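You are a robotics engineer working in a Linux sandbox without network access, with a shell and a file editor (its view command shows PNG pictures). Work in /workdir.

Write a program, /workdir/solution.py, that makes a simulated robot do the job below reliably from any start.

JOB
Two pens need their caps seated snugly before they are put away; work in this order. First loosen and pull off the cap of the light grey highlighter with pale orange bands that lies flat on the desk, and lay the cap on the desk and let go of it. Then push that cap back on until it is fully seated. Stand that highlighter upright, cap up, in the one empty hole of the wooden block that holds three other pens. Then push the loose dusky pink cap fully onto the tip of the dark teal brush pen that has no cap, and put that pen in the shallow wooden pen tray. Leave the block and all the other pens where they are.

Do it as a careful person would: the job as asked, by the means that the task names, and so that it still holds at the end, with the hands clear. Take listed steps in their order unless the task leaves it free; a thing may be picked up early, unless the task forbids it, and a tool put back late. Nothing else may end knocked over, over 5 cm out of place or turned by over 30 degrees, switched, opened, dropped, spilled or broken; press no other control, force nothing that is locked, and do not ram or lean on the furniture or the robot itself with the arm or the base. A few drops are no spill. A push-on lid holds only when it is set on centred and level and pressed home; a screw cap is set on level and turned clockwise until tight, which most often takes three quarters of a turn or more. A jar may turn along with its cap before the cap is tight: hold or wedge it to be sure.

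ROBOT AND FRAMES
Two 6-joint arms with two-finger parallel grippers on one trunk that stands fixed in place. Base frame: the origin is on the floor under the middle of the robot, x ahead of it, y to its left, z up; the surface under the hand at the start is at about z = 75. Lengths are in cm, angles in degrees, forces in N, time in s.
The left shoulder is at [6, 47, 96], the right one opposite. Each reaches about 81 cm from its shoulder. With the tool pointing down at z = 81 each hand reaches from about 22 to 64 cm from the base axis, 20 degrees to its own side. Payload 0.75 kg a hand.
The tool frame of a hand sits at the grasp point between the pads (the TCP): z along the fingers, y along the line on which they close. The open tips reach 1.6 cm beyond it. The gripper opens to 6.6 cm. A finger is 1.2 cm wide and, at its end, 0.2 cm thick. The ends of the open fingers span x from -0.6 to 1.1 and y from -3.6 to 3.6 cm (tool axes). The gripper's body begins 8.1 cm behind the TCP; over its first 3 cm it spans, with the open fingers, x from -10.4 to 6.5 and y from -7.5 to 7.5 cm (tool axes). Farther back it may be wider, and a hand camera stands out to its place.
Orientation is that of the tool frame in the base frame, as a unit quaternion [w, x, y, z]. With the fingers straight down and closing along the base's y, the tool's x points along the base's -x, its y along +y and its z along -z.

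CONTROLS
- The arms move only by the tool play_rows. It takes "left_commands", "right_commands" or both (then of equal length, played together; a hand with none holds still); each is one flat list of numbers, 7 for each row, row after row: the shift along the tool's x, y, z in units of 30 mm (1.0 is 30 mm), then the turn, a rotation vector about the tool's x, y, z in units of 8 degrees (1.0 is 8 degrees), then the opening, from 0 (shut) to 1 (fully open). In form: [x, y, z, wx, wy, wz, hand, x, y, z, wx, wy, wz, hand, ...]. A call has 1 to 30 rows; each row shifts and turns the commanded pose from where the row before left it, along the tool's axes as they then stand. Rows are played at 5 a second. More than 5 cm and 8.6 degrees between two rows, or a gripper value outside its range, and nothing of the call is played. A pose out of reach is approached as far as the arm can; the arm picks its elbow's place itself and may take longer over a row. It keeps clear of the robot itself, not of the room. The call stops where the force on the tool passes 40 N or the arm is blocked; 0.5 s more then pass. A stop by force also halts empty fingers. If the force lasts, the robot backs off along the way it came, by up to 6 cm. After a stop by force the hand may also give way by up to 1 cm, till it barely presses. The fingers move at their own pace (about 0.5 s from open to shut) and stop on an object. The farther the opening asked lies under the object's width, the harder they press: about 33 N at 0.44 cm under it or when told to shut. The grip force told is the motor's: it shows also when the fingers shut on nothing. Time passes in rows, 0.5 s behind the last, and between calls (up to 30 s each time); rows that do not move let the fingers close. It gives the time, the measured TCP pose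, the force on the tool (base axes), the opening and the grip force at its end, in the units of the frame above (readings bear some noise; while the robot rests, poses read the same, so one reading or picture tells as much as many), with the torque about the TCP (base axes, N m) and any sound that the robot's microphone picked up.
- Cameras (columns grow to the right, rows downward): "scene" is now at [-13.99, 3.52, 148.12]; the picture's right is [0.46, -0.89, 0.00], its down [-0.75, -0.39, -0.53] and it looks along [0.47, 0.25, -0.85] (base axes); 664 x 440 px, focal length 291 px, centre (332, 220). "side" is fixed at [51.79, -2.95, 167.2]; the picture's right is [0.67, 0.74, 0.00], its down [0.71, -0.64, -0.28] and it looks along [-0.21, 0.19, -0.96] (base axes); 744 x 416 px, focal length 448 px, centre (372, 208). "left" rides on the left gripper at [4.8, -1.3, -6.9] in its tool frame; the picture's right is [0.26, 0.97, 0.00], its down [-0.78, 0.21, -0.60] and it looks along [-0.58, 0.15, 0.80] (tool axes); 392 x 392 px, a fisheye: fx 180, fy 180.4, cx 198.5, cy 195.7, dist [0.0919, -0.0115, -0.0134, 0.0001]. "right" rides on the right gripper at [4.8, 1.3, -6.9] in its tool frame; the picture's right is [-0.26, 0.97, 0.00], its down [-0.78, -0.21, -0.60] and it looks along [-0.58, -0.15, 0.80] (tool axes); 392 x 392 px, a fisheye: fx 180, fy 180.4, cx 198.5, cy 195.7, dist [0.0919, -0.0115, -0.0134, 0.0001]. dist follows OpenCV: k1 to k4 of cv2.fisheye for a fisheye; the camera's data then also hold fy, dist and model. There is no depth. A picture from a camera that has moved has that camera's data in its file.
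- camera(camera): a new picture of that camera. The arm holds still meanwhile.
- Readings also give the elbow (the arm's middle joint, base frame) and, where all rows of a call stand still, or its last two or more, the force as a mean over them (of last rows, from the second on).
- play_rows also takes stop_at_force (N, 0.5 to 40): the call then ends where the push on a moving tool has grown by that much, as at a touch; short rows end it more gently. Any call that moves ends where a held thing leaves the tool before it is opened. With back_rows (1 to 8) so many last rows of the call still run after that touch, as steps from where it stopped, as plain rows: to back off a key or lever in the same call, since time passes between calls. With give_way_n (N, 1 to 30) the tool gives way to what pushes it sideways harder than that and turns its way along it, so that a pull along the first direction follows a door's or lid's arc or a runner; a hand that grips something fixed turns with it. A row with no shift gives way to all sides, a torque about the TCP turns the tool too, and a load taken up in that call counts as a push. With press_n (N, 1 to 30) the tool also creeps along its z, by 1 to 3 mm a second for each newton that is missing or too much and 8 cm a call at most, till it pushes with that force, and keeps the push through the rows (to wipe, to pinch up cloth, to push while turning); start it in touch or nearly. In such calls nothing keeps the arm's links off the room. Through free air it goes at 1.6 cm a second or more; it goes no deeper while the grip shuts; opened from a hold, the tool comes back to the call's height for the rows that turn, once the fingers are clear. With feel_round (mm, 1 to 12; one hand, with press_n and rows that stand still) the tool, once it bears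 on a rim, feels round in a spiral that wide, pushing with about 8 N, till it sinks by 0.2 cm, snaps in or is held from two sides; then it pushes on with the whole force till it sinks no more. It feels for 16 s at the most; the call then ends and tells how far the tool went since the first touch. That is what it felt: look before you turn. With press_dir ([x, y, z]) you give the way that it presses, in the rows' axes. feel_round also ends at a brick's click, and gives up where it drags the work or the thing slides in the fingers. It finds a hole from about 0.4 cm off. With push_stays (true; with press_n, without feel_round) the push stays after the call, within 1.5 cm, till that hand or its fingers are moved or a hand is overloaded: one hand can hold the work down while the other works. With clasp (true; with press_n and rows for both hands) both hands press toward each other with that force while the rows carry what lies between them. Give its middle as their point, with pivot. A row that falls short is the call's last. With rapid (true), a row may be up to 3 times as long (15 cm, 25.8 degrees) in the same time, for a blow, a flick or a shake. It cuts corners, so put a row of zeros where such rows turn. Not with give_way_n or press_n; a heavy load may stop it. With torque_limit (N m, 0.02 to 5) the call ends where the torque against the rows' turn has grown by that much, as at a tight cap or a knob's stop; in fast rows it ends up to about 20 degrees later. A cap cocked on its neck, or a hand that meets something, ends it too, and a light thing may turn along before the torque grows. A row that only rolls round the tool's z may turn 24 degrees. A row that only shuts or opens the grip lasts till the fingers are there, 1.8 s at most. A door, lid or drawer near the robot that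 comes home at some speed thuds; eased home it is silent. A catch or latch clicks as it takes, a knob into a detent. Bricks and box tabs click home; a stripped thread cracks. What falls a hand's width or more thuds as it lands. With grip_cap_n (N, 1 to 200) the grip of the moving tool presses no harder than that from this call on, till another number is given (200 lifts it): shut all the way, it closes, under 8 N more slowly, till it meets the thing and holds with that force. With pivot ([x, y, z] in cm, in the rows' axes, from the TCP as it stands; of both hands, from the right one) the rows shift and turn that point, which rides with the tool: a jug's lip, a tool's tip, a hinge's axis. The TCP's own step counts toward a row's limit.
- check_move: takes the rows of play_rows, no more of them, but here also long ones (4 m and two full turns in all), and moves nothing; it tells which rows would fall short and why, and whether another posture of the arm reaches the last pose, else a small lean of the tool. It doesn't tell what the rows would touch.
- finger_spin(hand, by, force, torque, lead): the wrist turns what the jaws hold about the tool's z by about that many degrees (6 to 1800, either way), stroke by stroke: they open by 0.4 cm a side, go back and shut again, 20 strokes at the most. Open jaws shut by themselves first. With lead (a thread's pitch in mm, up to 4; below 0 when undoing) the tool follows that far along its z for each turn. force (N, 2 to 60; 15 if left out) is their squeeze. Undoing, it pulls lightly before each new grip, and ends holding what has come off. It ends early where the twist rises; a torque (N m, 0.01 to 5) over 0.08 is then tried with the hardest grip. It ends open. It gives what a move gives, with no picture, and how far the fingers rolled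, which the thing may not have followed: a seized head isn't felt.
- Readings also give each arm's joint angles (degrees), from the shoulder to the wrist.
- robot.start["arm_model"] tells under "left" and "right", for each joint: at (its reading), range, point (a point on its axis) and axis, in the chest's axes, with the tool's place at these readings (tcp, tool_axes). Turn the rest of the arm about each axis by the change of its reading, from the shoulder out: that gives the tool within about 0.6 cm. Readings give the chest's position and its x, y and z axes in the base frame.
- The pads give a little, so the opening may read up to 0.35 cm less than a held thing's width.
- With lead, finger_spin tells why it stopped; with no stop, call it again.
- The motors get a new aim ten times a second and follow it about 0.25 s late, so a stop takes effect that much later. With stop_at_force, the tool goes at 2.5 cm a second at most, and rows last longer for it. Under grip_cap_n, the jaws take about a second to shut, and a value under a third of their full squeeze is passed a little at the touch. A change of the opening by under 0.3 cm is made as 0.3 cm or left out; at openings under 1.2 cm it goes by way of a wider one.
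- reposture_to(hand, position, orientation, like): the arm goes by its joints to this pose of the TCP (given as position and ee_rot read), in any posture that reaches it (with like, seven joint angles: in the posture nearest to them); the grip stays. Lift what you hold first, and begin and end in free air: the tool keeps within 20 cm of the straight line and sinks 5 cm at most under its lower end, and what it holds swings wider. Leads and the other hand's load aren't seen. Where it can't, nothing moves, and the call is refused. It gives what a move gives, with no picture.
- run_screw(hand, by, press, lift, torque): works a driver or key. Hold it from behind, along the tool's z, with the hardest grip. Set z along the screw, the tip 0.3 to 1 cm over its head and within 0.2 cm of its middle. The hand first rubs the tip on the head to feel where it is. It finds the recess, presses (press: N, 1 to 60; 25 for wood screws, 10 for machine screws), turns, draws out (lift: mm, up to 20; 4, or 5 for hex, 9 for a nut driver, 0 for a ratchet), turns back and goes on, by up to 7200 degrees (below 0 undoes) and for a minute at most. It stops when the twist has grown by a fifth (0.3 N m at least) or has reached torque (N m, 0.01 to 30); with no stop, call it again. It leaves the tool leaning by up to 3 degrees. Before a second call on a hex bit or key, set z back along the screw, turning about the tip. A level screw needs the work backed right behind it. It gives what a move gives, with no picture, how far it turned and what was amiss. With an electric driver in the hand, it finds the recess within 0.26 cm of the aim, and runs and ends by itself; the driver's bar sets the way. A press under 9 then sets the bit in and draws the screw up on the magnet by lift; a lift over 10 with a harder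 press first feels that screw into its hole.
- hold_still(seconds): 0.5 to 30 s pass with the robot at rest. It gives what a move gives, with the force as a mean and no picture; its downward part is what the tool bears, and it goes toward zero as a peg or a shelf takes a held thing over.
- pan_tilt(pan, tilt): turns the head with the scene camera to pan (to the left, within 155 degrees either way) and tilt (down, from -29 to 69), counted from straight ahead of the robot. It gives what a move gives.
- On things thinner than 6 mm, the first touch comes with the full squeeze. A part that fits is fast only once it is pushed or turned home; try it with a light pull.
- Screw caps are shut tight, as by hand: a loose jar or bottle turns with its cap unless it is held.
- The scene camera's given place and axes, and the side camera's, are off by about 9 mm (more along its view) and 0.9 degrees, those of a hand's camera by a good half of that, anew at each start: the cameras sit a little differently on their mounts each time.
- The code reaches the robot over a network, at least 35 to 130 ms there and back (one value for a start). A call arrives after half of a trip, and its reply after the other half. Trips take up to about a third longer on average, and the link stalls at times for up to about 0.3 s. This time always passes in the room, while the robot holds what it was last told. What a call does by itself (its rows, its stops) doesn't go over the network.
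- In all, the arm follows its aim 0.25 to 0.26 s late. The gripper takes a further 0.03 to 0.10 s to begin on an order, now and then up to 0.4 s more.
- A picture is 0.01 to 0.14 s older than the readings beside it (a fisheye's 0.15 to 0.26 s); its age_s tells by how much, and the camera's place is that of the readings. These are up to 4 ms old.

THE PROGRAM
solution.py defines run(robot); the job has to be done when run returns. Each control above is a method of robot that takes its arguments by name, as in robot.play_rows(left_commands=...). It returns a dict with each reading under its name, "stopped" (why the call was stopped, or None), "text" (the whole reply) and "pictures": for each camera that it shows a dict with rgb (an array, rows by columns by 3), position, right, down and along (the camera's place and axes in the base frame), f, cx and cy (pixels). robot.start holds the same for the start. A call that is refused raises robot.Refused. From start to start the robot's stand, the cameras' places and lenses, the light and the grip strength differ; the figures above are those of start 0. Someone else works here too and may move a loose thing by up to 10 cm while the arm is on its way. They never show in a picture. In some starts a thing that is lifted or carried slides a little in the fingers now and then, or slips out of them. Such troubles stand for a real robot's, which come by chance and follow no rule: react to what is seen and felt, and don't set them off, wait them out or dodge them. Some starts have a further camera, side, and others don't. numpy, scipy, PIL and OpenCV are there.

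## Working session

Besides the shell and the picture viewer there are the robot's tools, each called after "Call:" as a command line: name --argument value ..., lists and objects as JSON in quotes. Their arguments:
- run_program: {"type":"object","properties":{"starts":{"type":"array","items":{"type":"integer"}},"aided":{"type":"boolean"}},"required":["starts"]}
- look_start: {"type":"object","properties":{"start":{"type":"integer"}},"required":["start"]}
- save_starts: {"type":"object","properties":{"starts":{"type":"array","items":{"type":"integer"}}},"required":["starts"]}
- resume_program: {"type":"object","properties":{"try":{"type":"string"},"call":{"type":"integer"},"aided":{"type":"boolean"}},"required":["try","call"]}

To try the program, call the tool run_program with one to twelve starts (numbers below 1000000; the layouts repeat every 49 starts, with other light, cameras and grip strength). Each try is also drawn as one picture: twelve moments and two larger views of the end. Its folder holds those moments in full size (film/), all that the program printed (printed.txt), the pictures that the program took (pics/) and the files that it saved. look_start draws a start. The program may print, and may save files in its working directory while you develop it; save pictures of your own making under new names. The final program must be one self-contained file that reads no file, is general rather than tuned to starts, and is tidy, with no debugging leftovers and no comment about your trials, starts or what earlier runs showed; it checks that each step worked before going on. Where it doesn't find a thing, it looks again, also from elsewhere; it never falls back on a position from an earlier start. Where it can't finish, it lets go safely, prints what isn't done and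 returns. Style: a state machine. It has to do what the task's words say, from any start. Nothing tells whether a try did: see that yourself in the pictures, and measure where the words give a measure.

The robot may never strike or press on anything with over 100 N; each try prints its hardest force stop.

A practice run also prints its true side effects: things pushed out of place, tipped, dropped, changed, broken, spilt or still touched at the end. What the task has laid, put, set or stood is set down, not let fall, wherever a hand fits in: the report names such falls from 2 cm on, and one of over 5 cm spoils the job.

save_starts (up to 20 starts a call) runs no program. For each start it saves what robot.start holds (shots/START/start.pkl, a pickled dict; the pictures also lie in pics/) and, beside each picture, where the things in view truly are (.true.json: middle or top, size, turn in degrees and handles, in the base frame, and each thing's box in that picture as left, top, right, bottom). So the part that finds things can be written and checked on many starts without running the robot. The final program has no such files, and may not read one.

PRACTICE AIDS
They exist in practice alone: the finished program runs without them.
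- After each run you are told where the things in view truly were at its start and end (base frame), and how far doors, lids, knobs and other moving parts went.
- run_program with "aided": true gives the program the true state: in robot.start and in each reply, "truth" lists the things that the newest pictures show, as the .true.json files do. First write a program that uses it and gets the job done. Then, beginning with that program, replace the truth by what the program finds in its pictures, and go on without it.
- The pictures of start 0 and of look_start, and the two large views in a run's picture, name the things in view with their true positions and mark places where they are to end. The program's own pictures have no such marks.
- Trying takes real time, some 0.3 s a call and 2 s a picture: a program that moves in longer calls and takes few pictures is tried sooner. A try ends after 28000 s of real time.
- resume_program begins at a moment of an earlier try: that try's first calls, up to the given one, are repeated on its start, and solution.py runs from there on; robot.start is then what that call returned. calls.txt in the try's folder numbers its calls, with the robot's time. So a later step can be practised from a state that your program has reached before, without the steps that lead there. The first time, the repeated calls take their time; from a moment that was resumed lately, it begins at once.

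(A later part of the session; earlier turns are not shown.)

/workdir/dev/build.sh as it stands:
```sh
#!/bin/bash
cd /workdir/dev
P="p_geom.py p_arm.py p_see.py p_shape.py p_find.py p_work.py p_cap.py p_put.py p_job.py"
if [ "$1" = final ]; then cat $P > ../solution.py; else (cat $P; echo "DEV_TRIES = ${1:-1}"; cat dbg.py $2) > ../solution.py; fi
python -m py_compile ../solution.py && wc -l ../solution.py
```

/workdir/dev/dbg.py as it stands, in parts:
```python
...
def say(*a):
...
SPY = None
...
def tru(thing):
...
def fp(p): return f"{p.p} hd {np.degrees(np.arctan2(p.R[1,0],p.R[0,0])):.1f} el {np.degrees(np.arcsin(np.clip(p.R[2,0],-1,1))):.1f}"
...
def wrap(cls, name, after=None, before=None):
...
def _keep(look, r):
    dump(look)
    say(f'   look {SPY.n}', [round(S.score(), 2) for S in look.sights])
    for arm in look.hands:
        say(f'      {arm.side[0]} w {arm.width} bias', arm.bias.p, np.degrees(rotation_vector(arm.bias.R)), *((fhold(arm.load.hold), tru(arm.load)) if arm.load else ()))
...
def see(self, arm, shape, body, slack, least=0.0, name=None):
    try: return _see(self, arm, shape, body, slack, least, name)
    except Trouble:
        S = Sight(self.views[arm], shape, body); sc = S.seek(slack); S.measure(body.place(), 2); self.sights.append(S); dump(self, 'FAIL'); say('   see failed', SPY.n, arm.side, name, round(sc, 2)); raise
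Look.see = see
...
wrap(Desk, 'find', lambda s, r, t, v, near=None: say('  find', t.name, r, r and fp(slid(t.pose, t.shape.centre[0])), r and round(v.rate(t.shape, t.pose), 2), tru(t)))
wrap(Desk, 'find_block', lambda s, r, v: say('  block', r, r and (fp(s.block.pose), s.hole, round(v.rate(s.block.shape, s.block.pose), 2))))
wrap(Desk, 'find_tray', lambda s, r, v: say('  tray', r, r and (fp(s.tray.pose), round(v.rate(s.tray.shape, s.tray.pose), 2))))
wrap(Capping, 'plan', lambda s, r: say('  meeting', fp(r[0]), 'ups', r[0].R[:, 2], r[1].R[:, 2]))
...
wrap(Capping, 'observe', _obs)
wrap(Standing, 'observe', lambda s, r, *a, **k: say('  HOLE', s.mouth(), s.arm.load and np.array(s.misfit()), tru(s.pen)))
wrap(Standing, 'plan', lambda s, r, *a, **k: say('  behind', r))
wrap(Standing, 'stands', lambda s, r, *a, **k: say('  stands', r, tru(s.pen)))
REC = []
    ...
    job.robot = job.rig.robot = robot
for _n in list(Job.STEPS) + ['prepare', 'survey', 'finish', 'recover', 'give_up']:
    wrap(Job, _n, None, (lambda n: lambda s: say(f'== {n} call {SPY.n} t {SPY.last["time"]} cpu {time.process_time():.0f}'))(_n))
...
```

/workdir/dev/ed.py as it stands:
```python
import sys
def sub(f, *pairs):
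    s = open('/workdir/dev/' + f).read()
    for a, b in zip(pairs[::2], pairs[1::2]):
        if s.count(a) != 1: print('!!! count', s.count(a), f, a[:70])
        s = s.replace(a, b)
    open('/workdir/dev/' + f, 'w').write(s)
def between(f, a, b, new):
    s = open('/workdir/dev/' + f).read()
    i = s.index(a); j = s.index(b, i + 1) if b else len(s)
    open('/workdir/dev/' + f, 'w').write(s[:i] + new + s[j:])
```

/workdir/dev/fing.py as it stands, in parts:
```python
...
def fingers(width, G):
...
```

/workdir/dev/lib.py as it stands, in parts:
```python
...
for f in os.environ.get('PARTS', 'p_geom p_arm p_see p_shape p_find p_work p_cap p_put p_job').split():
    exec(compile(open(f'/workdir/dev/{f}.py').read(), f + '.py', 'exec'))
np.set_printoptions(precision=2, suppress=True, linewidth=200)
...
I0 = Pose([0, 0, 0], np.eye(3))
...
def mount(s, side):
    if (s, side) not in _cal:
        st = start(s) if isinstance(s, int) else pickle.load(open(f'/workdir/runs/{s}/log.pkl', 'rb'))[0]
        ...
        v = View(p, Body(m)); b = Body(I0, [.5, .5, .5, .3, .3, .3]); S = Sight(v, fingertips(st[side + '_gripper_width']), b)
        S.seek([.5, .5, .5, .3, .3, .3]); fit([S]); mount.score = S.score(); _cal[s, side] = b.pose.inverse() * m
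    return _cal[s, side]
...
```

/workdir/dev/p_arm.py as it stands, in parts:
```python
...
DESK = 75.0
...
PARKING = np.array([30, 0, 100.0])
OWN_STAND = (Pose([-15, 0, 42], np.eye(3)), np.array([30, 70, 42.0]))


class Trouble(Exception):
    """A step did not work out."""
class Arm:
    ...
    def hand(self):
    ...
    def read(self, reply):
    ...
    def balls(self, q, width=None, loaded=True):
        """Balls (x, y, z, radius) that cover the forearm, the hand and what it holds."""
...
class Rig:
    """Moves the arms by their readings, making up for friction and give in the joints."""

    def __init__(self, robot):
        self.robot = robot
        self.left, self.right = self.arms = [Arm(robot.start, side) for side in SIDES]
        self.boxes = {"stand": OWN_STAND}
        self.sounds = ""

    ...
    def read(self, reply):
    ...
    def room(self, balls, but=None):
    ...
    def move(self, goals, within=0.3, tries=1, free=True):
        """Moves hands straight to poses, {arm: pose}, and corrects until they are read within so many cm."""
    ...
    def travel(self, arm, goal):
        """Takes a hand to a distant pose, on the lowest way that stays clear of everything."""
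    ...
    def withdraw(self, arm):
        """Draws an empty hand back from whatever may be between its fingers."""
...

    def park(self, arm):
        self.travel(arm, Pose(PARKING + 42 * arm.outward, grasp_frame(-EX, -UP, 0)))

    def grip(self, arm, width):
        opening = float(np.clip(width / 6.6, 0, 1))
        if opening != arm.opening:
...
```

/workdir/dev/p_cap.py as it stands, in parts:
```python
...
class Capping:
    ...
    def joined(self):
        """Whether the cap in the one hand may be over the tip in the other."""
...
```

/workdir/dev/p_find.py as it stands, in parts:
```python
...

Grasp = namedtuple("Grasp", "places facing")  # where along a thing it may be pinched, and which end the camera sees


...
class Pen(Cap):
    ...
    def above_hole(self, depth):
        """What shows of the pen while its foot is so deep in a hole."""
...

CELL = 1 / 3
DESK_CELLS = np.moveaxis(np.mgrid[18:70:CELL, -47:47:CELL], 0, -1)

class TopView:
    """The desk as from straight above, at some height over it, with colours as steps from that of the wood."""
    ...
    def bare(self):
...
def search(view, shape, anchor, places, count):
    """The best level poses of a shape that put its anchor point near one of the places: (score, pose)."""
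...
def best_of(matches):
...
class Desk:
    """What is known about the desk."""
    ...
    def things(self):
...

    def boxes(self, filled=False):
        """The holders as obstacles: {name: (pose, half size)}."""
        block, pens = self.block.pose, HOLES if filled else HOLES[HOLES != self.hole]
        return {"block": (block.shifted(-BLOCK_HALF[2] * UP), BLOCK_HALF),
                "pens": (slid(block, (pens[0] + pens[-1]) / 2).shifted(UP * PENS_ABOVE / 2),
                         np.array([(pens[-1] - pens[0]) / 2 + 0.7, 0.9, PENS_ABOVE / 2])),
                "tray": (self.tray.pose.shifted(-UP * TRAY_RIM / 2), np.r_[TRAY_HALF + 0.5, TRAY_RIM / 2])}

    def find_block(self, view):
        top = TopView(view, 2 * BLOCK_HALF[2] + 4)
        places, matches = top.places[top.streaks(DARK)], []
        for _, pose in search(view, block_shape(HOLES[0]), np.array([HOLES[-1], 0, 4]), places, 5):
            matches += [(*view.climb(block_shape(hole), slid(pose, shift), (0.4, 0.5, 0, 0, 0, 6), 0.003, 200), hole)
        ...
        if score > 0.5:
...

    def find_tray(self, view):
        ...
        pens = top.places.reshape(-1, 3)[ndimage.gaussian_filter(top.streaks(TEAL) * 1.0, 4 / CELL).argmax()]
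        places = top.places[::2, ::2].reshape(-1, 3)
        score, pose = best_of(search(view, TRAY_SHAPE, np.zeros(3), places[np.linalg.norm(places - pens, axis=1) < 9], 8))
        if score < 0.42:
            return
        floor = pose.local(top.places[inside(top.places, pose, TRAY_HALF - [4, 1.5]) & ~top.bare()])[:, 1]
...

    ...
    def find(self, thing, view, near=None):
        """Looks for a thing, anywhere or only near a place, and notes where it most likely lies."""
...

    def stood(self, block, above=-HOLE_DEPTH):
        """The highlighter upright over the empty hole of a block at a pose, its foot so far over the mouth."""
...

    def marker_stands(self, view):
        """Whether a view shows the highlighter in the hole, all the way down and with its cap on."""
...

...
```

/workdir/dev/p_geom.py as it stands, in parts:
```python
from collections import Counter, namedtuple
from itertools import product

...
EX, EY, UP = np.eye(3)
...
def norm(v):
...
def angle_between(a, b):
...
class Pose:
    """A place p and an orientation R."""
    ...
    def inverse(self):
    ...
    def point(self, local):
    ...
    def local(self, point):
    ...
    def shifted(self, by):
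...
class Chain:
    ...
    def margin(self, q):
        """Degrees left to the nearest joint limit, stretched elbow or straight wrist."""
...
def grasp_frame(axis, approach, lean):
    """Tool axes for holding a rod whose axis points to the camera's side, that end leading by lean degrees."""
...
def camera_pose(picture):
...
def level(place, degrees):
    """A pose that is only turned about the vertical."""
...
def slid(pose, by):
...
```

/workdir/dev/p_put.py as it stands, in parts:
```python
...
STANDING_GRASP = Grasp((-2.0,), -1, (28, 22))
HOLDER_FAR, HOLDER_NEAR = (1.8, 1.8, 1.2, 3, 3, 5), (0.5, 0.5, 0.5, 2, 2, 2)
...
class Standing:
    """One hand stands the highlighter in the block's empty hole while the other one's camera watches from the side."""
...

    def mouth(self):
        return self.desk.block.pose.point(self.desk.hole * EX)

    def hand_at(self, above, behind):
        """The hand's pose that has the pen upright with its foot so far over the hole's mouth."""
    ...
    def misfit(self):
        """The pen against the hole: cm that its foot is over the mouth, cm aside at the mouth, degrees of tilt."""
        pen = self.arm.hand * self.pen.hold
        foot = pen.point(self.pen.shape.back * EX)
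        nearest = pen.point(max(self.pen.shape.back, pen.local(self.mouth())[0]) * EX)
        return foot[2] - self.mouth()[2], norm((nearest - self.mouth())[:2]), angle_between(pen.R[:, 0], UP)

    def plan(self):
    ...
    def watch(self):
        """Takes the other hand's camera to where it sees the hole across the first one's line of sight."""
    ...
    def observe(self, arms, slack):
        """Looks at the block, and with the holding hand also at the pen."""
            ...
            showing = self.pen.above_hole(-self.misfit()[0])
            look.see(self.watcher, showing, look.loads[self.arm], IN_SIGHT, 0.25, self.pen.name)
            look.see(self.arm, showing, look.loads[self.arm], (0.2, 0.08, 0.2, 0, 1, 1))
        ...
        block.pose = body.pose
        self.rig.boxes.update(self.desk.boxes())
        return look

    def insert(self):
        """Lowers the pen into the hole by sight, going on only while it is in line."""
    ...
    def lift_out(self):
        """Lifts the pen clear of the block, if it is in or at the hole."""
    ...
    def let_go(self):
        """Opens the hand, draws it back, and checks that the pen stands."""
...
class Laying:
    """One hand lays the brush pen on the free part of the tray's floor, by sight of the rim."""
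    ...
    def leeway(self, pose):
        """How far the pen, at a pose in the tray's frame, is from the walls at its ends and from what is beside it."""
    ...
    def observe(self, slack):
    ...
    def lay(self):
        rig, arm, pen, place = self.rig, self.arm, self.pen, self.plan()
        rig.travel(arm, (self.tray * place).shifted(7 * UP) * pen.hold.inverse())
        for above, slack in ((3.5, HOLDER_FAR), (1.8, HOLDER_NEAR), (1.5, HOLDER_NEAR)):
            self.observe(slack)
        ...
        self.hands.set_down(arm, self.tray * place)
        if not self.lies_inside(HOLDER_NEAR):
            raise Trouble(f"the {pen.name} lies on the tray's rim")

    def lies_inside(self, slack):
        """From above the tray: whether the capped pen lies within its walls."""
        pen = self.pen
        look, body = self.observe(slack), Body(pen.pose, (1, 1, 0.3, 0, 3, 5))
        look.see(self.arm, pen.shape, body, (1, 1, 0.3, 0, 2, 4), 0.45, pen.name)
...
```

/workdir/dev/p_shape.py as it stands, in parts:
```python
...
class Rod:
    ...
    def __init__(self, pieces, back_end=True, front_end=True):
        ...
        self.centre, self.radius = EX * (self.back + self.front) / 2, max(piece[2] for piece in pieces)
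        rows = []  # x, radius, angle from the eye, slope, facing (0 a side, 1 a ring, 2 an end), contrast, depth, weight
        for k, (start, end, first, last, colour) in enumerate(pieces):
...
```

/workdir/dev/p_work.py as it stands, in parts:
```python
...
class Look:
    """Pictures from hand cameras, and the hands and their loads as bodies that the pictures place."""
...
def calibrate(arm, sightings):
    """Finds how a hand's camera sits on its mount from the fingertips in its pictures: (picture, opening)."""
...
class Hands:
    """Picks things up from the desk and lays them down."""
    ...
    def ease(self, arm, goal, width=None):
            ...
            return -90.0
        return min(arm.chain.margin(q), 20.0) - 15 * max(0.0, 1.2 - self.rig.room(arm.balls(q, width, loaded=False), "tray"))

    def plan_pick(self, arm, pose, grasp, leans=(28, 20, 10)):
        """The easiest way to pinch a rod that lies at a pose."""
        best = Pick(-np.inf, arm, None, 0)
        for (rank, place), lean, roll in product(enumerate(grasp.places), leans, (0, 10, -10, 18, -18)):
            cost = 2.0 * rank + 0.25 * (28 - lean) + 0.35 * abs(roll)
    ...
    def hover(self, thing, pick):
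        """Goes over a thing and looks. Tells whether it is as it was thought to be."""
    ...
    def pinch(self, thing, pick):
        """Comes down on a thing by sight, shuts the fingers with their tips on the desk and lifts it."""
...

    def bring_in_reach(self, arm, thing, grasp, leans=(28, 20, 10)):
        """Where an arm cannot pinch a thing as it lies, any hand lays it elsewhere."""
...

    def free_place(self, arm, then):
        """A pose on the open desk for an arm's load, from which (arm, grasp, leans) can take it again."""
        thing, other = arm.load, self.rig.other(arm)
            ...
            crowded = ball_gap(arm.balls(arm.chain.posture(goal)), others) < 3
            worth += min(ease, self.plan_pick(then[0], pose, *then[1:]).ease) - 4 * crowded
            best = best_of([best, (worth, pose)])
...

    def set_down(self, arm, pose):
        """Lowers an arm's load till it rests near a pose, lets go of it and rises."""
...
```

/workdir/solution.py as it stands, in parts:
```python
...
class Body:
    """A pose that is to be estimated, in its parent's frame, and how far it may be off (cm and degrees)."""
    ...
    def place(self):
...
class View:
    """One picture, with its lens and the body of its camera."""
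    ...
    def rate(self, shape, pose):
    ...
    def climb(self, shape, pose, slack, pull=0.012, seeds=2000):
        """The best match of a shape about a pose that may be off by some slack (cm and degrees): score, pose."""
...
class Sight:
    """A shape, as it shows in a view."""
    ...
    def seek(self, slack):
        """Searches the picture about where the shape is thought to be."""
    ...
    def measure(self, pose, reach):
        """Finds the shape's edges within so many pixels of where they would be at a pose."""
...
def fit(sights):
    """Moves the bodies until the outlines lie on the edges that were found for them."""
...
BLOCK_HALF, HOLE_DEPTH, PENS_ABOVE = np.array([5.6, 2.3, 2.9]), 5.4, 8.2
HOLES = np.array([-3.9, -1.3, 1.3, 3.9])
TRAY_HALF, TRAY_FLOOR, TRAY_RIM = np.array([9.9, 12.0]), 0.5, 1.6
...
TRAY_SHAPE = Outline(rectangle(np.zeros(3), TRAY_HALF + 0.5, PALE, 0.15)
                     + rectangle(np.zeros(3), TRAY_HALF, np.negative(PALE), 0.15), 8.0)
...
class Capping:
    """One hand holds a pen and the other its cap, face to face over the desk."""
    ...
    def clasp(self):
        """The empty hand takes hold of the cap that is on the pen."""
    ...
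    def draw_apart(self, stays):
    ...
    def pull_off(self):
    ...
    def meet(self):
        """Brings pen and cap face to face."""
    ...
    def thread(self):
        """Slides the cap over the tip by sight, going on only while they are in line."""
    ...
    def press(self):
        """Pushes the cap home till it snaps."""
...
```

```bash
cd /workdir/dev; python - <<'EOF'
from ed import *
sub('p_find.py', '''Grasp = namedtuple("Grasp", "places facing")  # where along a thing it may be pinched, and which end the camera sees
''', '''# Where along a thing it may be pinched, which of its ends is on the camera's side, and how the hand may lean.
Grasp = namedtuple("Grasp", "places facing leans", defaults=[(28, 20, 10)])
''')
between('p_find.py', '    def boxes(self, filled=False):', '    def find_block', '''    def boxes(self, filled=False):
        """The obstacles, with the block's hole empty or filled: {name: (pose, half size)}."""
        if self.block.pose is None or self.tray.pose is None:
            return {"stand": OWN_STAND, "unseen": (level((50, 0, DESK), 0), np.array([28, 60, 16.0]))}
        block, pens = self.block.pose, HOLES if filled else HOLES[HOLES != self.hole]
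        return {"stand": OWN_STAND,
                "block": (block.shifted(-BLOCK_HALF[2] * UP), BLOCK_HALF),
                "pens": (slid(block, (pens[0] + pens[-1]) / 2).shifted(UP * PENS_ABOVE / 2),
                         np.array([(pens[-1] - pens[0]) / 2 + 0.7, 0.9, PENS_ABOVE / 2])),
                "tray": (self.tray.pose.shifted(-UP * TRAY_RIM / 2), np.r_[TRAY_HALF + 0.5, TRAY_RIM / 2])}

''')
sub('p_find.py', '''CELL = 1 / 3
''', '''OWN_STAND = (Pose([-15, 0, 42], np.eye(3)), np.array([30, 70, 42.0]))
CELL = 1 / 3
''',
'''        places = top.places[::2, ::2].reshape(-1, 3)
        score, pose = best_of(search(view, TRAY_SHAPE, np.zeros(3), places[np.linalg.norm(places - pens, axis=1) < 9], 8))
''', '''        places = top.places[::2, ::2].reshape(-1, 3)
        places = places[np.linalg.norm(places - pens, axis=1) < 9]
        score, pose = best_of(search(view, TRAY_SHAPE, np.zeros(3), places, 8))
''',
'''    def stood(self, block, above=-HOLE_DEPTH):''', '''    def mouth(self):
        return self.block.pose.point(self.hole * EX)

    def stood(self, block, above=-HOLE_DEPTH):''')
sub('p_arm.py', '''OWN_STAND = (Pose([-15, 0, 42], np.eye(3)), np.array([30, 70, 42.0]))
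''', '', '''    def __init__(self, robot):
        self.robot = robot
''', '''    def __init__(self, robot, boxes):
        self.robot, self.boxes = robot, boxes
''', '''        self.boxes = {"stand": OWN_STAND}
''', '')
s = open('p_put.py').read()
s = s.replace('''    def mouth(self):
        return self.desk.block.pose.point(self.desk.hole * EX)

''', '').replace('''        pen = self.arm.hand * self.pen.hold
        foot = pen.point(self.pen.shape.back * EX)
        nearest = pen.point(max(self.pen.shape.back, pen.local(self.mouth())[0]) * EX)
        return foot[2] - self.mouth()[2], norm((nearest - self.mouth())[:2]), angle_between(pen.R[:, 0], UP)
''', '''        pen, mouth = self.arm.hand * self.pen.hold, self.desk.mouth()
        foot = pen.point(self.pen.shape.back * EX)
        nearest = pen.point(max(self.pen.shape.back, pen.local(mouth)[0]) * EX)
        return foot[2] - mouth[2], norm((nearest - mouth)[:2]), angle_between(pen.R[:, 0], UP)
''').replace('self.mouth()', 'self.desk.mouth()').replace('IN_SIGHT', 'NEAR').replace('self.rig.boxes.update(self.desk.boxes())', 'self.rig.boxes = self.desk.boxes()').replace('shifted(7 * UP)', 'shifted(4.7 * UP)').replace('((3.5, HOLDER_FAR), (1.8, HOLDER_NEAR), (1.5, HOLDER_NEAR))', '((3.0, HOLDER_FAR), (1.8, HOLDER_NEAR), (1.5, HOLDER_NEAR))')
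s = s.replace('''        if not self.lies_inside(HOLDER_NEAR):''', '''        if not self.lies_inside():''').replace('def lies_inside(self, slack):', 'def lies_inside(self):').replace('look, body = self.observe(slack), Body(pen.pose', 'look, body = self.observe(HOLDER_NEAR), Body(pen.pose')
open('p_put.py', 'w').write(s)
sub('p_work.py', '''        return min(arm.chain.margin(q), 20.0) - 15 * max(0.0, 1.2 - self.rig.room(arm.balls(q, width, loaded=False), "tray"))
''', '''        room = self.rig.room(arm.balls(q, width, loaded=False), but="tray")
        return min(arm.chain.margin(q), 20.0) - 15 * max(0.0, 1.2 - room)
''', 'def plan_pick(self, arm, pose, grasp, leans=(28, 20, 10)):', 'def plan_pick(self, arm, pose, grasp):',
 'enumerate(grasp.places), leans,', 'enumerate(grasp.places), grasp.leans,')
between('p_work.py', '    def bring_in_reach(', '    def free_place(', '''    def any_pick(self, thing):
        """The easiest way for any empty hand to pinch a thing anywhere."""
        shape = thing.shape
        places = shape.centre[0] + np.array([0, -0.25, 0.25, -0.45, 0.45]) * (shape.front - shape.back - 2)
        pick = best_of(self.plan_pick(arm, thing.pose, Grasp(places, facing))
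                       for arm in self.rig.arms if not arm.load for facing in (1, -1))
        if pick[0] == -np.inf:
            thing.wrong_places.append(thing.middle)
            raise Trouble(f"the {thing.name} is out of reach")
        return pick

    def bring_in_reach(self, arm, thing, grasp):
        """Where an arm cannot pinch a thing as it lies, any hand lays it elsewhere."""
        if thing.pose is None:
            raise Trouble(f"the {thing.name} has yet to be found")
        for _ in range(4):
            if self.plan_pick(arm, thing.pose, grasp).hold:
                return
            pick = self.any_pick(thing)
            if self.hover(thing, pick):
                self.pinch(thing, pick)
                self.lay(pick.arm, (arm, grasp))
        raise Trouble(f"the {thing.name} cannot be brought in reach")

    def take(self, arm, thing, grasp=None):
        grasp = grasp or thing.grasp
        for _ in range(4):
            if arm.load is not thing:
                self.bring_in_reach(arm, thing, grasp)
                pick = self.plan_pick(arm, thing.pose, grasp)
                if self.hover(thing, pick):
                    self.pinch(thing, pick)
        if arm.load is not thing:
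            raise Trouble(f"the {thing.name} is not as it was seen")

    @staticmethod
    def lose(arm):
        """Notes that an arm's load has left the fingers."""
        thing, arm.load = arm.load, None
        thing.last_place, thing.in_doubt = (arm.hand * thing.hold).point(thing.shape.centre), True

''')
sub('p_work.py', 'from which (arm, grasp, leans) can take it again', 'from which (arm, grasp) can take it again',
 'self.plan_pick(then[0], pose, *then[1:]).ease', 'self.plan_pick(then[0], pose, then[1]).ease')
sub('p_geom.py', '''from collections import Counter, namedtuple
''', '''"""Caps a highlighter and a brush pen, and puts them away.

The head camera finds the things. All fine work is done by sight of the hand cameras, which fit the outlines of the
things to their pictures. The state machine is the class Job, at the end.
"""
from collections import Counter, namedtuple
from contextlib import suppress
''')
EOF
cat > p_job.py <<'EOF'


# ---------------------------------------------------------------- the job

class Job:
    """The state machine. Each state does one step, checks it and names the next state.

    prepare, survey, uncap, lay_cap, recap, stand, (clear, survey), cap_brush, put_in_tray, (clear), verify.
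    After any trouble: recover, clear, survey, and on with the first step that is not done.
    """

    STEPS = {"uncap": "pull the cap off the highlighter", "lay_cap": "lay that cap on the desk",
             "recap": "push that cap back on", "stand": "stand the highlighter in the block",
             "cap_brush": "push the pink cap onto the brush pen", "put_in_tray": "put the brush pen in the tray",
             "verify": "see that the highlighter still stands"}
    TRIES = 6

    def __init__(self, robot):
        self.robot, self.desk = robot, Desk()
        self.rig = Rig(robot, self.desk.boxes())
        self.hands = Hands(self.rig, self.desk)
        self.left, self.right = self.rig.arms
        self.todo, self.failures = list(self.STEPS), Counter()
        self.troubles = (Trouble, robot.Refused, np.linalg.LinAlgError)

    def run(self):
        state = "prepare"
        while state:
            try:
                state = getattr(self, state)()
            except self.troubles as trouble:
                print(f"{state}: {trouble}")
                self.failures[self.todo[0]] += 1
                state = "recover" if self.failures[self.todo[0]] < self.TRIES else "give_up"

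    def done(self, step):
        self.todo.remove(step)
        return self.todo[0] if self.todo else None

    def pen(self):
        """The pen that the next step is about."""
        return self.desk.marker if "stand" in self.todo else self.desk.brush

    def head_views(self):
        for pan, tilt in ((5, 52), (-15, 60), (25, 60)):
            self.rig.read(self.robot.pan_tilt(pan=pan, tilt=tilt))
            picture = self.robot.camera(camera="scene")["pictures"]["scene"]
            yield View(picture, Body(camera_pose(picture)))

    def views(self):
        """Views of the desk: from the head, turned this way and that, then from the hands."""
        yield from self.head_views()
        for arm, y in ((self.right, -12), (self.left, 24), (self.right, 0)):
            self.rig.grip(arm, 6.6)
            self.rig.travel(arm, Pose((36, y, 101), grasp_frame(EX, -UP, 30)))
            yield Look(self.rig, arm).views[arm]
            self.rig.park(arm)

    def prepare(self):
        """Takes the hands out of the head's sight and finds how their cameras sit."""
        start = self.robot.start
        for arm in self.rig.arms:
            self.rig.grip(arm, 6.6)
            self.rig.park(arm)
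            calibrate(arm, [(start["pictures"][arm.side], start[arm.side + "_gripper_width"]),
                            (self.robot.camera(camera=arm.side)["pictures"][arm.side], arm.width)])
        return "survey"

    def survey(self):
        """Finds the block, the tray and the loose things that the next step needs."""
        desk, pen = self.desk, self.pen()
        for thing in desk.things():
            thing.pose = None
        wanted = [pen] if pen.capped or pen.in_doubt else [pen, pen.cap]
        for count, view in enumerate(self.views()):
            if count == 0:
                desk.bare = TopView(view, 0).bare()
            if not desk.find_holders(view):
                continue
            self.rig.boxes = desk.boxes(filled=pen is desk.brush)
            if self.todo[0] == "stand" and desk.marker_at_hole() and desk.marker_stands(view):
                self.done("stand")
                return "clear"
            if all([thing.pose or desk.find(thing, view) for thing in wanted]):
                return "examine" if pen.in_doubt else self.todo[0]
        missing = [holder for holder in (desk.block, desk.tray) if not holder.known]
        missing += [thing for thing in wanted if thing.pose is None]
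        raise Trouble(f"the {missing[0].name} is not to be seen")

    def examine(self):
        """Looks from close by whether a pen that left the fingers has its cap on."""
        pen = self.pen()
        self.hands.hover(pen, self.hands.any_pick(pen))
        capping = {"stand": "recap", "put_in_tray": "cap_brush"}.get(self.todo[0])
        if capping and not pen.capped:
            self.todo.insert(0, capping)
        return "clear"

    def uncap(self):
        marker = self.desk.marker
        self.hands.take(self.right, marker)
        if marker.capped:
            capping = Capping(self.hands, marker, self.right)
            capping.clasp()
            capping.pull_off()
        return self.done("uncap")

    def lay_cap(self):
        cap = self.desk.marker.cap
        self.hands.take(self.left, cap)
        self.hands.lay(self.left, (self.left, cap.grasp))
        return self.done("lay_cap")

    def seat_cap(self, pen, arm):
        """Ends with the capped pen in an arm's hand. A cap that may be only loosely on is first taken off."""
        capping, other = Capping(self.hands, pen, arm), self.rig.other(arm)
        if not pen.capped:
            self.hands.bring_in_reach(other, pen.cap, pen.cap.grasp)
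        self.hands.take(arm, pen)
        if pen.capped:
            capping.clasp()
            capping.pull_off()
        else:
            self.hands.take(other, pen.cap)
            capping.meet()
        capping.thread()
        capping.press()

    def recap(self):
        self.seat_cap(self.desk.marker, self.right)
        return self.done("recap")

    def stand(self):
        arm, standing = self.right, Standing(self.hands, self.right)
        if arm.load:
            self.rig.park(self.left)
            self.hands.lay(arm, (arm, STANDING_GRASP))
        self.hands.take(arm, self.desk.marker, STANDING_GRASP)
        standing.watch()
        standing.insert()
        standing.let_go()
        self.done("stand")
        return "clear"

    def cap_brush(self):
        self.seat_cap(self.desk.brush, self.left)
        return self.done("cap_brush")

    def put_in_tray(self):
        self.rig.park(self.right)
        self.hands.take(self.left, self.desk.brush)
        Laying(self.hands, self.left).lay()
        self.done("put_in_tray")
        return "clear"

    def verify(self):
        if any(map(self.desk.marker_stands, self.views())):
            return self.done("verify")
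        self.todo.insert(0, "stand")
        raise Trouble("the highlighter no longer stands in the block")

    def clear(self):
        """Takes the empty hands away from the things and out of the head's sight."""
        self.rig.boxes = self.desk.boxes(filled=True)
        for arm in self.rig.arms:
            self.rig.park(arm)
        return "verify" if self.todo[0] == "verify" else "survey"

    def recover(self):
        """Parts what the hands hold from whatever it is in, and lays it on the desk."""
        rig, hands = self.rig, self.hands
        rig.read(self.robot.hold_still(seconds=0.5))
        for arm in rig.arms:
            if arm.load and arm.width < 0.4:
                hands.lose(arm)
        for arm in sorted(rig.arms, key=lambda arm: bool(arm.load)):
            if not arm.load:
                rig.withdraw(arm)
            elif isinstance(arm.load, Pen) and Capping(hands, arm.load, arm).joined():
                Capping(hands, arm.load, arm).draw_apart()
            elif arm.load is self.desk.marker:
                Standing(hands, arm).lift_out()
        for arm in rig.arms:
            if arm.load:
                hands.lay(arm)
        return "clear"

    def give_up(self):
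        """Lets go of what is still held, on the desk, and tells what is left."""
        with suppress(*self.troubles):
            self.recover()
        for arm in self.rig.arms:
            with suppress(*self.troubles):
                if arm.load:
                    self.hands.lay_here(arm)
                self.rig.park(arm)
        print("Not done:", "; ".join(self.STEPS[step] for step in self.todo))


def run(robot):
    Job(robot).run()
EOF
python - <<'EOF'
import sys; sys.path.insert(0,'/workdir/dev')
from ed import *
sub('p_find.py', '''    def find_block(self, view):''', '''    def find_holders(self, view):
        """Looks for the block and the tray unless they are known, and tells whether both are."""
        if not self.block.known:
            self.find_block(view)
        if not self.tray.known:
            self.find_tray(view)
        return self.block.known and self.tray.known

    def find_block(self, view):''', '''    def marker_stands(self, view):''', '''    def marker_at_hole(self):
        """Whether the highlighter was last had over the hole."""
        return self.marker.last_place is not None and norm((self.marker.last_place - self.mouth())[:2]) < 3

    def marker_stands(self, view):''')
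sub('p_work.py', '''    def set_down(self, arm, pose):''', '''    def lay_here(self, arm):
        """Lays an arm's load on whatever is under it."""
        thing = arm.load
        now = arm.hand * thing.hold
        pose = level(np.r_[now.p[:2], DESK + thing.shape.radius], np.degrees(np.arctan2(now.R[1, 0], now.R[0, 0])))
        self.rig.move({arm: Pose(now.p, pose.R) * thing.hold.inverse()}, free=False)
        self.set_down(arm, pose)

    def set_down(self, arm, pose):''')
sub('p_arm.py', '''    def park(self, arm):
        self.travel(arm, Pose(PARKING + 42 * arm.outward, grasp_frame(-EX, -UP, 0)))
''', '''    def park(self, arm):
        goal = Pose(PARKING + 42 * arm.outward, grasp_frame(-EX, -UP, 0))
        if norm(arm.pose.p - goal.p) > 3:
            self.travel(arm, goal)
''')
sub('dbg.py', "[round(S.score(), 2) for S in look.sights]", "[round(S.view.rate(S.shape, S.body.place()), 2) for S in look.sights]",
 "S = Sight(self.views[arm], shape, body); sc = S.seek(slack); S.measure(body.place(), 2);", "S = Sight(self.views[arm], shape, body); sc = S.view.climb(shape, body.place(), slack)[0]; S.measure(body.place(), 2);",
 "lambda s, r, v: say('  block', r, r and (fp", "lambda s, r, v: say('  block', s.block.known and (fp",
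 "lambda s, r, v: say('  tray', r, r and (fp(s.tray.pose), ", "lambda s, r, v: say('  tray', s.tray.known and (s.lane, fp(s.tray.pose), ",
 "say('  HOLE', s.mouth(),", "say('  HOLE', s.desk.mouth(),", "say('  behind', r))", "say('  behind', s.behind))",
 "wrap(Standing, 'stands', lambda s, r, *a, **k: say('  stands', r, tru(s.pen)))", """def _stands(s, r, view):
    score, block = view.climb(s.block.shape, s.block.pose, (1.5, 1.5, 0.5, 1, 1, 3), 0.004); home = s.stood(block)
    shows, pose = view.climb(s.marker.above_hole(HOLE_DEPTH), home, (0.3, 0.2, 0.2, 0, 2, 2))
    say('  stands', SPY.n, r, round(score, 2), round(shows, 2), home.local(pose.p), tru(s.marker))
wrap(Desk, 'marker_stands', _stands)
wrap(Laying, 'plan', lambda s, r: say('  lane', fp(r), np.array(s.leeway(r))))
wrap(Laying, 'lies_inside', lambda s, r: say('  inside', r, np.array(s.leeway(s.tray.inverse() * s.pen.pose)), tru(s.pen)))
wrap(Hands, 'match', None)""".replace("\nwrap(Hands, 'match', None)", ""),
 "['prepare', 'survey', 'finish', 'recover', 'give_up']", "['prepare', 'survey', 'clear', 'examine', 'recover', 'give_up']")
sub('lib.py', "S.seek([.5, .5, .5, .3, .3, .3]); fit([S]); mount.score = S.score();", "S.measure(v.climb(S.shape, I0, [.5, .5, .5, .3, .3, .3])[1], 2.5); fit([S]);")
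EOF
./build.sh 3; python -m pyflakes ../solution.py 2>/dev/null | head; awk 'length>120{print FILENAME": "FNR}' p_*.py
```

```text
1916 ../solution.py
p_shape.py: 59
```

```bash
cd /workdir/dev; python - <<'EOF'
from ed import *
between('p_job.py', '    def recover(self):', '    def give_up(self):', '''    def recover(self):
        """Parts what the hands hold from whatever it is in, and lays it on the desk."""
        rig, hands = self.rig, self.hands
        rig.read(self.robot.hold_still(seconds=0.5))
        rig.boxes = self.desk.boxes(filled=True)
        for arm in rig.arms:
            if arm.load and arm.width < 0.4:
                hands.lose(arm)
        for arm in rig.arms:
            if not arm.load:
                rig.withdraw(arm)
            elif isinstance(arm.load, Pen) and Capping(hands, arm.load, arm).joined():
                Capping(hands, arm.load, arm).draw_apart()
            elif arm.load is self.desk.marker:
                Standing(hands, arm).lift_out()
        for arm in sorted(rig.arms, key=lambda arm: bool(arm.load)):
            if arm.load:
                hands.lay(arm)
            rig.park(arm)
        return "clear"

''')
sub('p_shape.py', "rows = []  # x, radius, angle from the eye, slope, facing (0 a side, 1 a ring, 2 an end), contrast, depth, weight",
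 "rows = []  # x, radius, angle from the eye, slope, facing (0 side, 1 ring, 2 end), contrast, depth, weight")
EOF
./build.sh 3; awk 'length>120{print FILENAME": "FNR}' p_*.py
```

```text
1918 ../solution.py
```

Call:
run_program --starts '[11,6,7]' --aided true

```text
start 11: the program ran to its end; ended at 757 s after 390 calls; force stops 0; side effects: none; picture: runs/018_start11/film.png
truly, at the start (base frame, cm): apricot highlighter middle [54.2, -8.0, 75.6], turned -90.0 degrees; marker stand's hole top [52.0, -0.9, 75.4], turned -90.0 degrees; rose brush pen middle [54.0, 18.0, 75.5], turned -90.0 degrees; pen tray top [33.0, 21.0, 75.5], turned -90.0 degrees; plum pen cap middle [40.2, 27.5, 76.1], turned -90.0 degrees; sky pen cap middle [40.0, 25.4, 76.1], turned -90.0 degrees; coral pen cap middle [40.1, 29.5, 76.1], turned -90.0 degrees; cocoa pen cap middle [40.1, 23.4, 76.1], turned -90.0 degrees; moss pen cap middle [40.0, 31.6, 76.1], turned -90.0 degrees; mist pen cap middle [40.2, 21.3, 76.1], turned -90.0 degrees; brick pen cap middle [40.0, 19.3, 76.1], turned -90.0 degrees; plum brush pen middle [32.7, 27.5, 76.0], turned -90.0 degrees; sky brush pen middle [32.5, 25.4, 76.0], turned -90.0 degrees; coral brush pen middle [32.6, 29.5, 76.0], turned -90.0 degrees; cocoa brush pen middle [32.6, 23.4, 76.0], turned -90.0 degrees; black fineliner cap middle [51.9, 6.9, 87.2], turned 0.0 degrees
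truly, at the end (base frame, cm): apricot highlighter middle [52.2, -0.8, 81.6], turned -41.0 degrees; marker stand's hole top [52.1, -0.8, 75.4], turned -89.0 degrees; rose brush pen middle [33.0, 13.2, 76.1], turned 102.0 degrees; pen tray top [33.0, 21.0, 75.5], turned -90.0 degrees; moss brush pen middle [32.5, 31.6, 76.0], turned -90.0 degrees; coral brush pen middle [32.6, 29.5, 76.0], turned -90.0 degrees; moss pen cap middle [40.0, 31.6, 76.1], turned -90.0 degrees; plum brush pen middle [32.7, 27.5, 76.0], turned -90.0 degrees; coral pen cap middle [40.1, 29.5, 76.1], turned -90.0 degrees; sky brush pen middle [32.5, 25.4, 76.0], turned -90.0 degrees; plum pen cap middle [40.2, 27.5, 76.1], turned -90.0 degrees; cocoa brush pen middle [32.6, 23.4, 76.0], turned -90.0 degrees; sky pen cap middle [40.0, 25.4, 76.1], turned -90.0 degrees; eraser middle [25.0, -23.0, 75.6], turned -90.0 degrees; mist brush pen middle [32.7, 21.3, 76.0], turned -90.0 degrees; cocoa pen cap middle [40.1, 23.4, 76.1], turned -90.0 degrees
truly, parts that move: print key slides from 0 (shut) to 2 (open) mm: -0 at the start, -0 to -0 on the way, -0 at the end; label printer's power key slides from 0 (shut) to 2 (open) mm: -0 at the start, -0 to -0 on the way, -0 at the end; cassette flap turns from 0 (shut) to 110 (open) degrees: -0 at the start, -0 to -0 on the way, -0 at the end
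verify: the highlighter no longer stands in the block
stand: the highlighter is out of reach
stand: the highlighter does not lie where it was seen
Not done: stand the highlighter in the block; see that the highlighter still stands

start 6: the program ran to its end; ended at 692 s after 320 calls; force stops 0; side effects: none; picture: runs/018_start6/film.png
truly, at the start (base frame, cm): apricot highlighter middle [54.2, -3.0, 75.6], turned -90.0 degrees; marker stand's hole top [52.0, 4.1, 75.4], turned -90.0 degrees; rose brush pen middle [54.1, 23.0, 75.5], turned -90.0 degrees; pen tray top [33.0, 26.0, 75.5], turned -90.0 degrees; blush highlighter cap middle [51.9, 6.7, 87.2], turned 0.0 degrees; sepia fineliner cap middle [51.9, 9.3, 87.2], turned 0.0 degrees; black fineliner cap middle [51.9, 11.9, 87.2], turned 0.0 degrees; rose pen cap middle [35.6, 7.0, 75.6], turned -90.0 degrees; blush highlighter middle [52.0, 6.7, 81.6], turned 0.0 degrees; coral pen cap middle [40.1, 34.5, 76.1], turned -90.0 degrees; plum pen cap middle [40.2, 32.5, 76.1], turned -90.0 degrees; moss pen cap middle [40.0, 36.6, 76.1], turned -90.0 degrees; sepia fineliner middle [52.0, 9.3, 81.6], turned 0.0 degrees; sky pen cap middle [40.0, 30.4, 76.1], turned -90.0 degrees; cocoa pen cap middle [40.1, 28.4, 76.1], turned -90.0 degrees; mist pen cap middle [40.2, 26.3, 76.1], turned -90.0 degrees
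truly, at the end (base frame, cm): apricot highlighter middle [52.0, 4.1, 81.6], turned -4.0 degrees; marker stand's hole top [52.0, 4.1, 75.4], turned -90.0 degrees; rose brush pen middle [33.7, 18.8, 76.1], turned -74.0 degrees; pen tray top [33.0, 26.0, 75.5], turned -90.0 degrees; moss brush pen middle [32.5, 36.6, 76.0], turned -90.0 degrees; coral brush pen middle [32.6, 34.5, 76.0], turned -90.0 degrees; plum brush pen middle [32.7, 32.5, 76.0], turned -90.0 degrees; sky brush pen middle [32.5, 30.4, 76.0], turned -90.0 degrees; moss pen cap middle [40.0, 36.6, 76.1], turned -90.0 degrees; coral pen cap middle [40.1, 34.5, 76.1], turned -90.0 degrees; cocoa brush pen middle [32.6, 28.4, 76.0], turned -90.0 degrees; plum pen cap middle [40.2, 32.5, 76.1], turned -90.0 degrees; sky pen cap middle [40.0, 30.4, 76.1], turned -90.0 degrees; mist brush pen middle [32.7, 26.3, 76.0], turned -90.0 degrees; cocoa pen cap middle [40.1, 28.4, 76.1], turned -90.0 degrees; pen tray middle [33.0, 26.0, 75.8], turned -90.0 degrees
truly, parts that move: print key slides from 0 (shut) to 2 (open) mm: -0 at the start, -0 to -0 on the way, -0 at the end; label printer's power key slides from 0 (shut) to 2 (open) mm: -0 at the start, -0 to -0 on the way, -0 at the end; cassette flap turns from 0 (shut) to 110 (open) degrees: -0 at the start, -0 to -0 on the way, -0 at the end
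verify: the highlighter no longer stands in the block
stand: the highlighter does not lie where it was seen
stand: the highlighter is out of reach
Not done: stand the highlighter in the block; see that the highlighter still stands

start 7: the program ran to its end; ended at 642 s after 322 calls; force stops 0; side effects: none; picture: runs/018_start7/film.png
truly, at the start (base frame, cm): apricot highlighter middle [54.2, -13.0, 75.6], turned -90.0 degrees; marker stand's hole top [52.0, -5.9, 75.4], turned -90.0 degrees; rose brush pen middle [54.0, 13.0, 75.5], turned -90.0 degrees; pen tray top [33.0, 16.0, 75.5], turned -90.0 degrees; blush highlighter cap middle [51.9, -3.3, 87.2], turned 0.0 degrees; sepia fineliner cap middle [51.9, -0.7, 87.2], turned 0.0 degrees; black fineliner cap middle [51.9, 1.9, 87.2], turned 0.0 degrees; rose pen cap middle [35.6, -3.0, 75.6], turned -90.0 degrees; blush highlighter middle [52.0, -3.3, 81.6], turned 0.0 degrees; sepia fineliner middle [52.0, -0.7, 81.6], turned 0.0 degrees; brick brush pen middle [32.5, 14.3, 76.0], turned -90.0 degrees; mist brush pen middle [32.7, 16.3, 76.0], turned -90.0 degrees; cocoa brush pen middle [32.6, 18.4, 76.0], turned -90.0 degrees; sky brush pen middle [32.5, 20.4, 76.0], turned -90.0 degrees; pen tray middle [33.0, 16.0, 75.8], turned -90.0 degrees; black fineliner middle [52.0, 1.9, 81.6], turned 0.0 degrees
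truly, at the end (base frame, cm): apricot highlighter middle [51.9, -5.8, 81.6], turned -7.0 degrees; marker stand's hole top [51.9, -5.9, 75.4], turned -91.0 degrees; rose brush pen middle [33.6, 9.1, 76.1], turned -74.0 degrees; pen tray top [33.0, 16.0, 75.5], turned -90.0 degrees; apricot highlighter cap middle [51.9, -5.9, 87.2], turned 72.0 degrees; blush highlighter cap middle [51.8, -3.3, 87.2], turned -1.0 degrees; sepia fineliner cap middle [51.8, -0.7, 87.2], turned -1.0 degrees; black fineliner cap middle [51.9, 1.9, 87.2], turned -1.0 degrees; blush highlighter middle [51.9, -3.3, 81.6], turned -1.0 degrees; moss brush pen middle [32.5, 26.6, 76.0], turned -90.0 degrees; sepia fineliner middle [51.9, -0.7, 81.6], turned -1.0 degrees; black fineliner middle [52.0, 1.9, 81.6], turned -1.0 degrees; coral brush pen middle [32.6, 24.5, 76.0], turned -90.0 degrees; moss pen cap middle [40.0, 26.6, 76.1], turned -90.0 degrees; marker stand middle [51.9, -2.0, 77.9], turned -91.0 degrees; plum brush pen middle [32.7, 22.5, 76.0], turned -90.0 degrees
truly, parts that move: print key slides from 0 (shut) to 2 (open) mm: -0 at the start, -0 to -0 on the way, -0 at the end; label printer's power key slides from 0 (shut) to 2 (open) mm: -0 at the start, -0 to -0 on the way, -0 at the end; cassette flap turns from 0 (shut) to 110 (open) degrees: -0 at the start, -0 to -0 on the way, -0 at the end
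```

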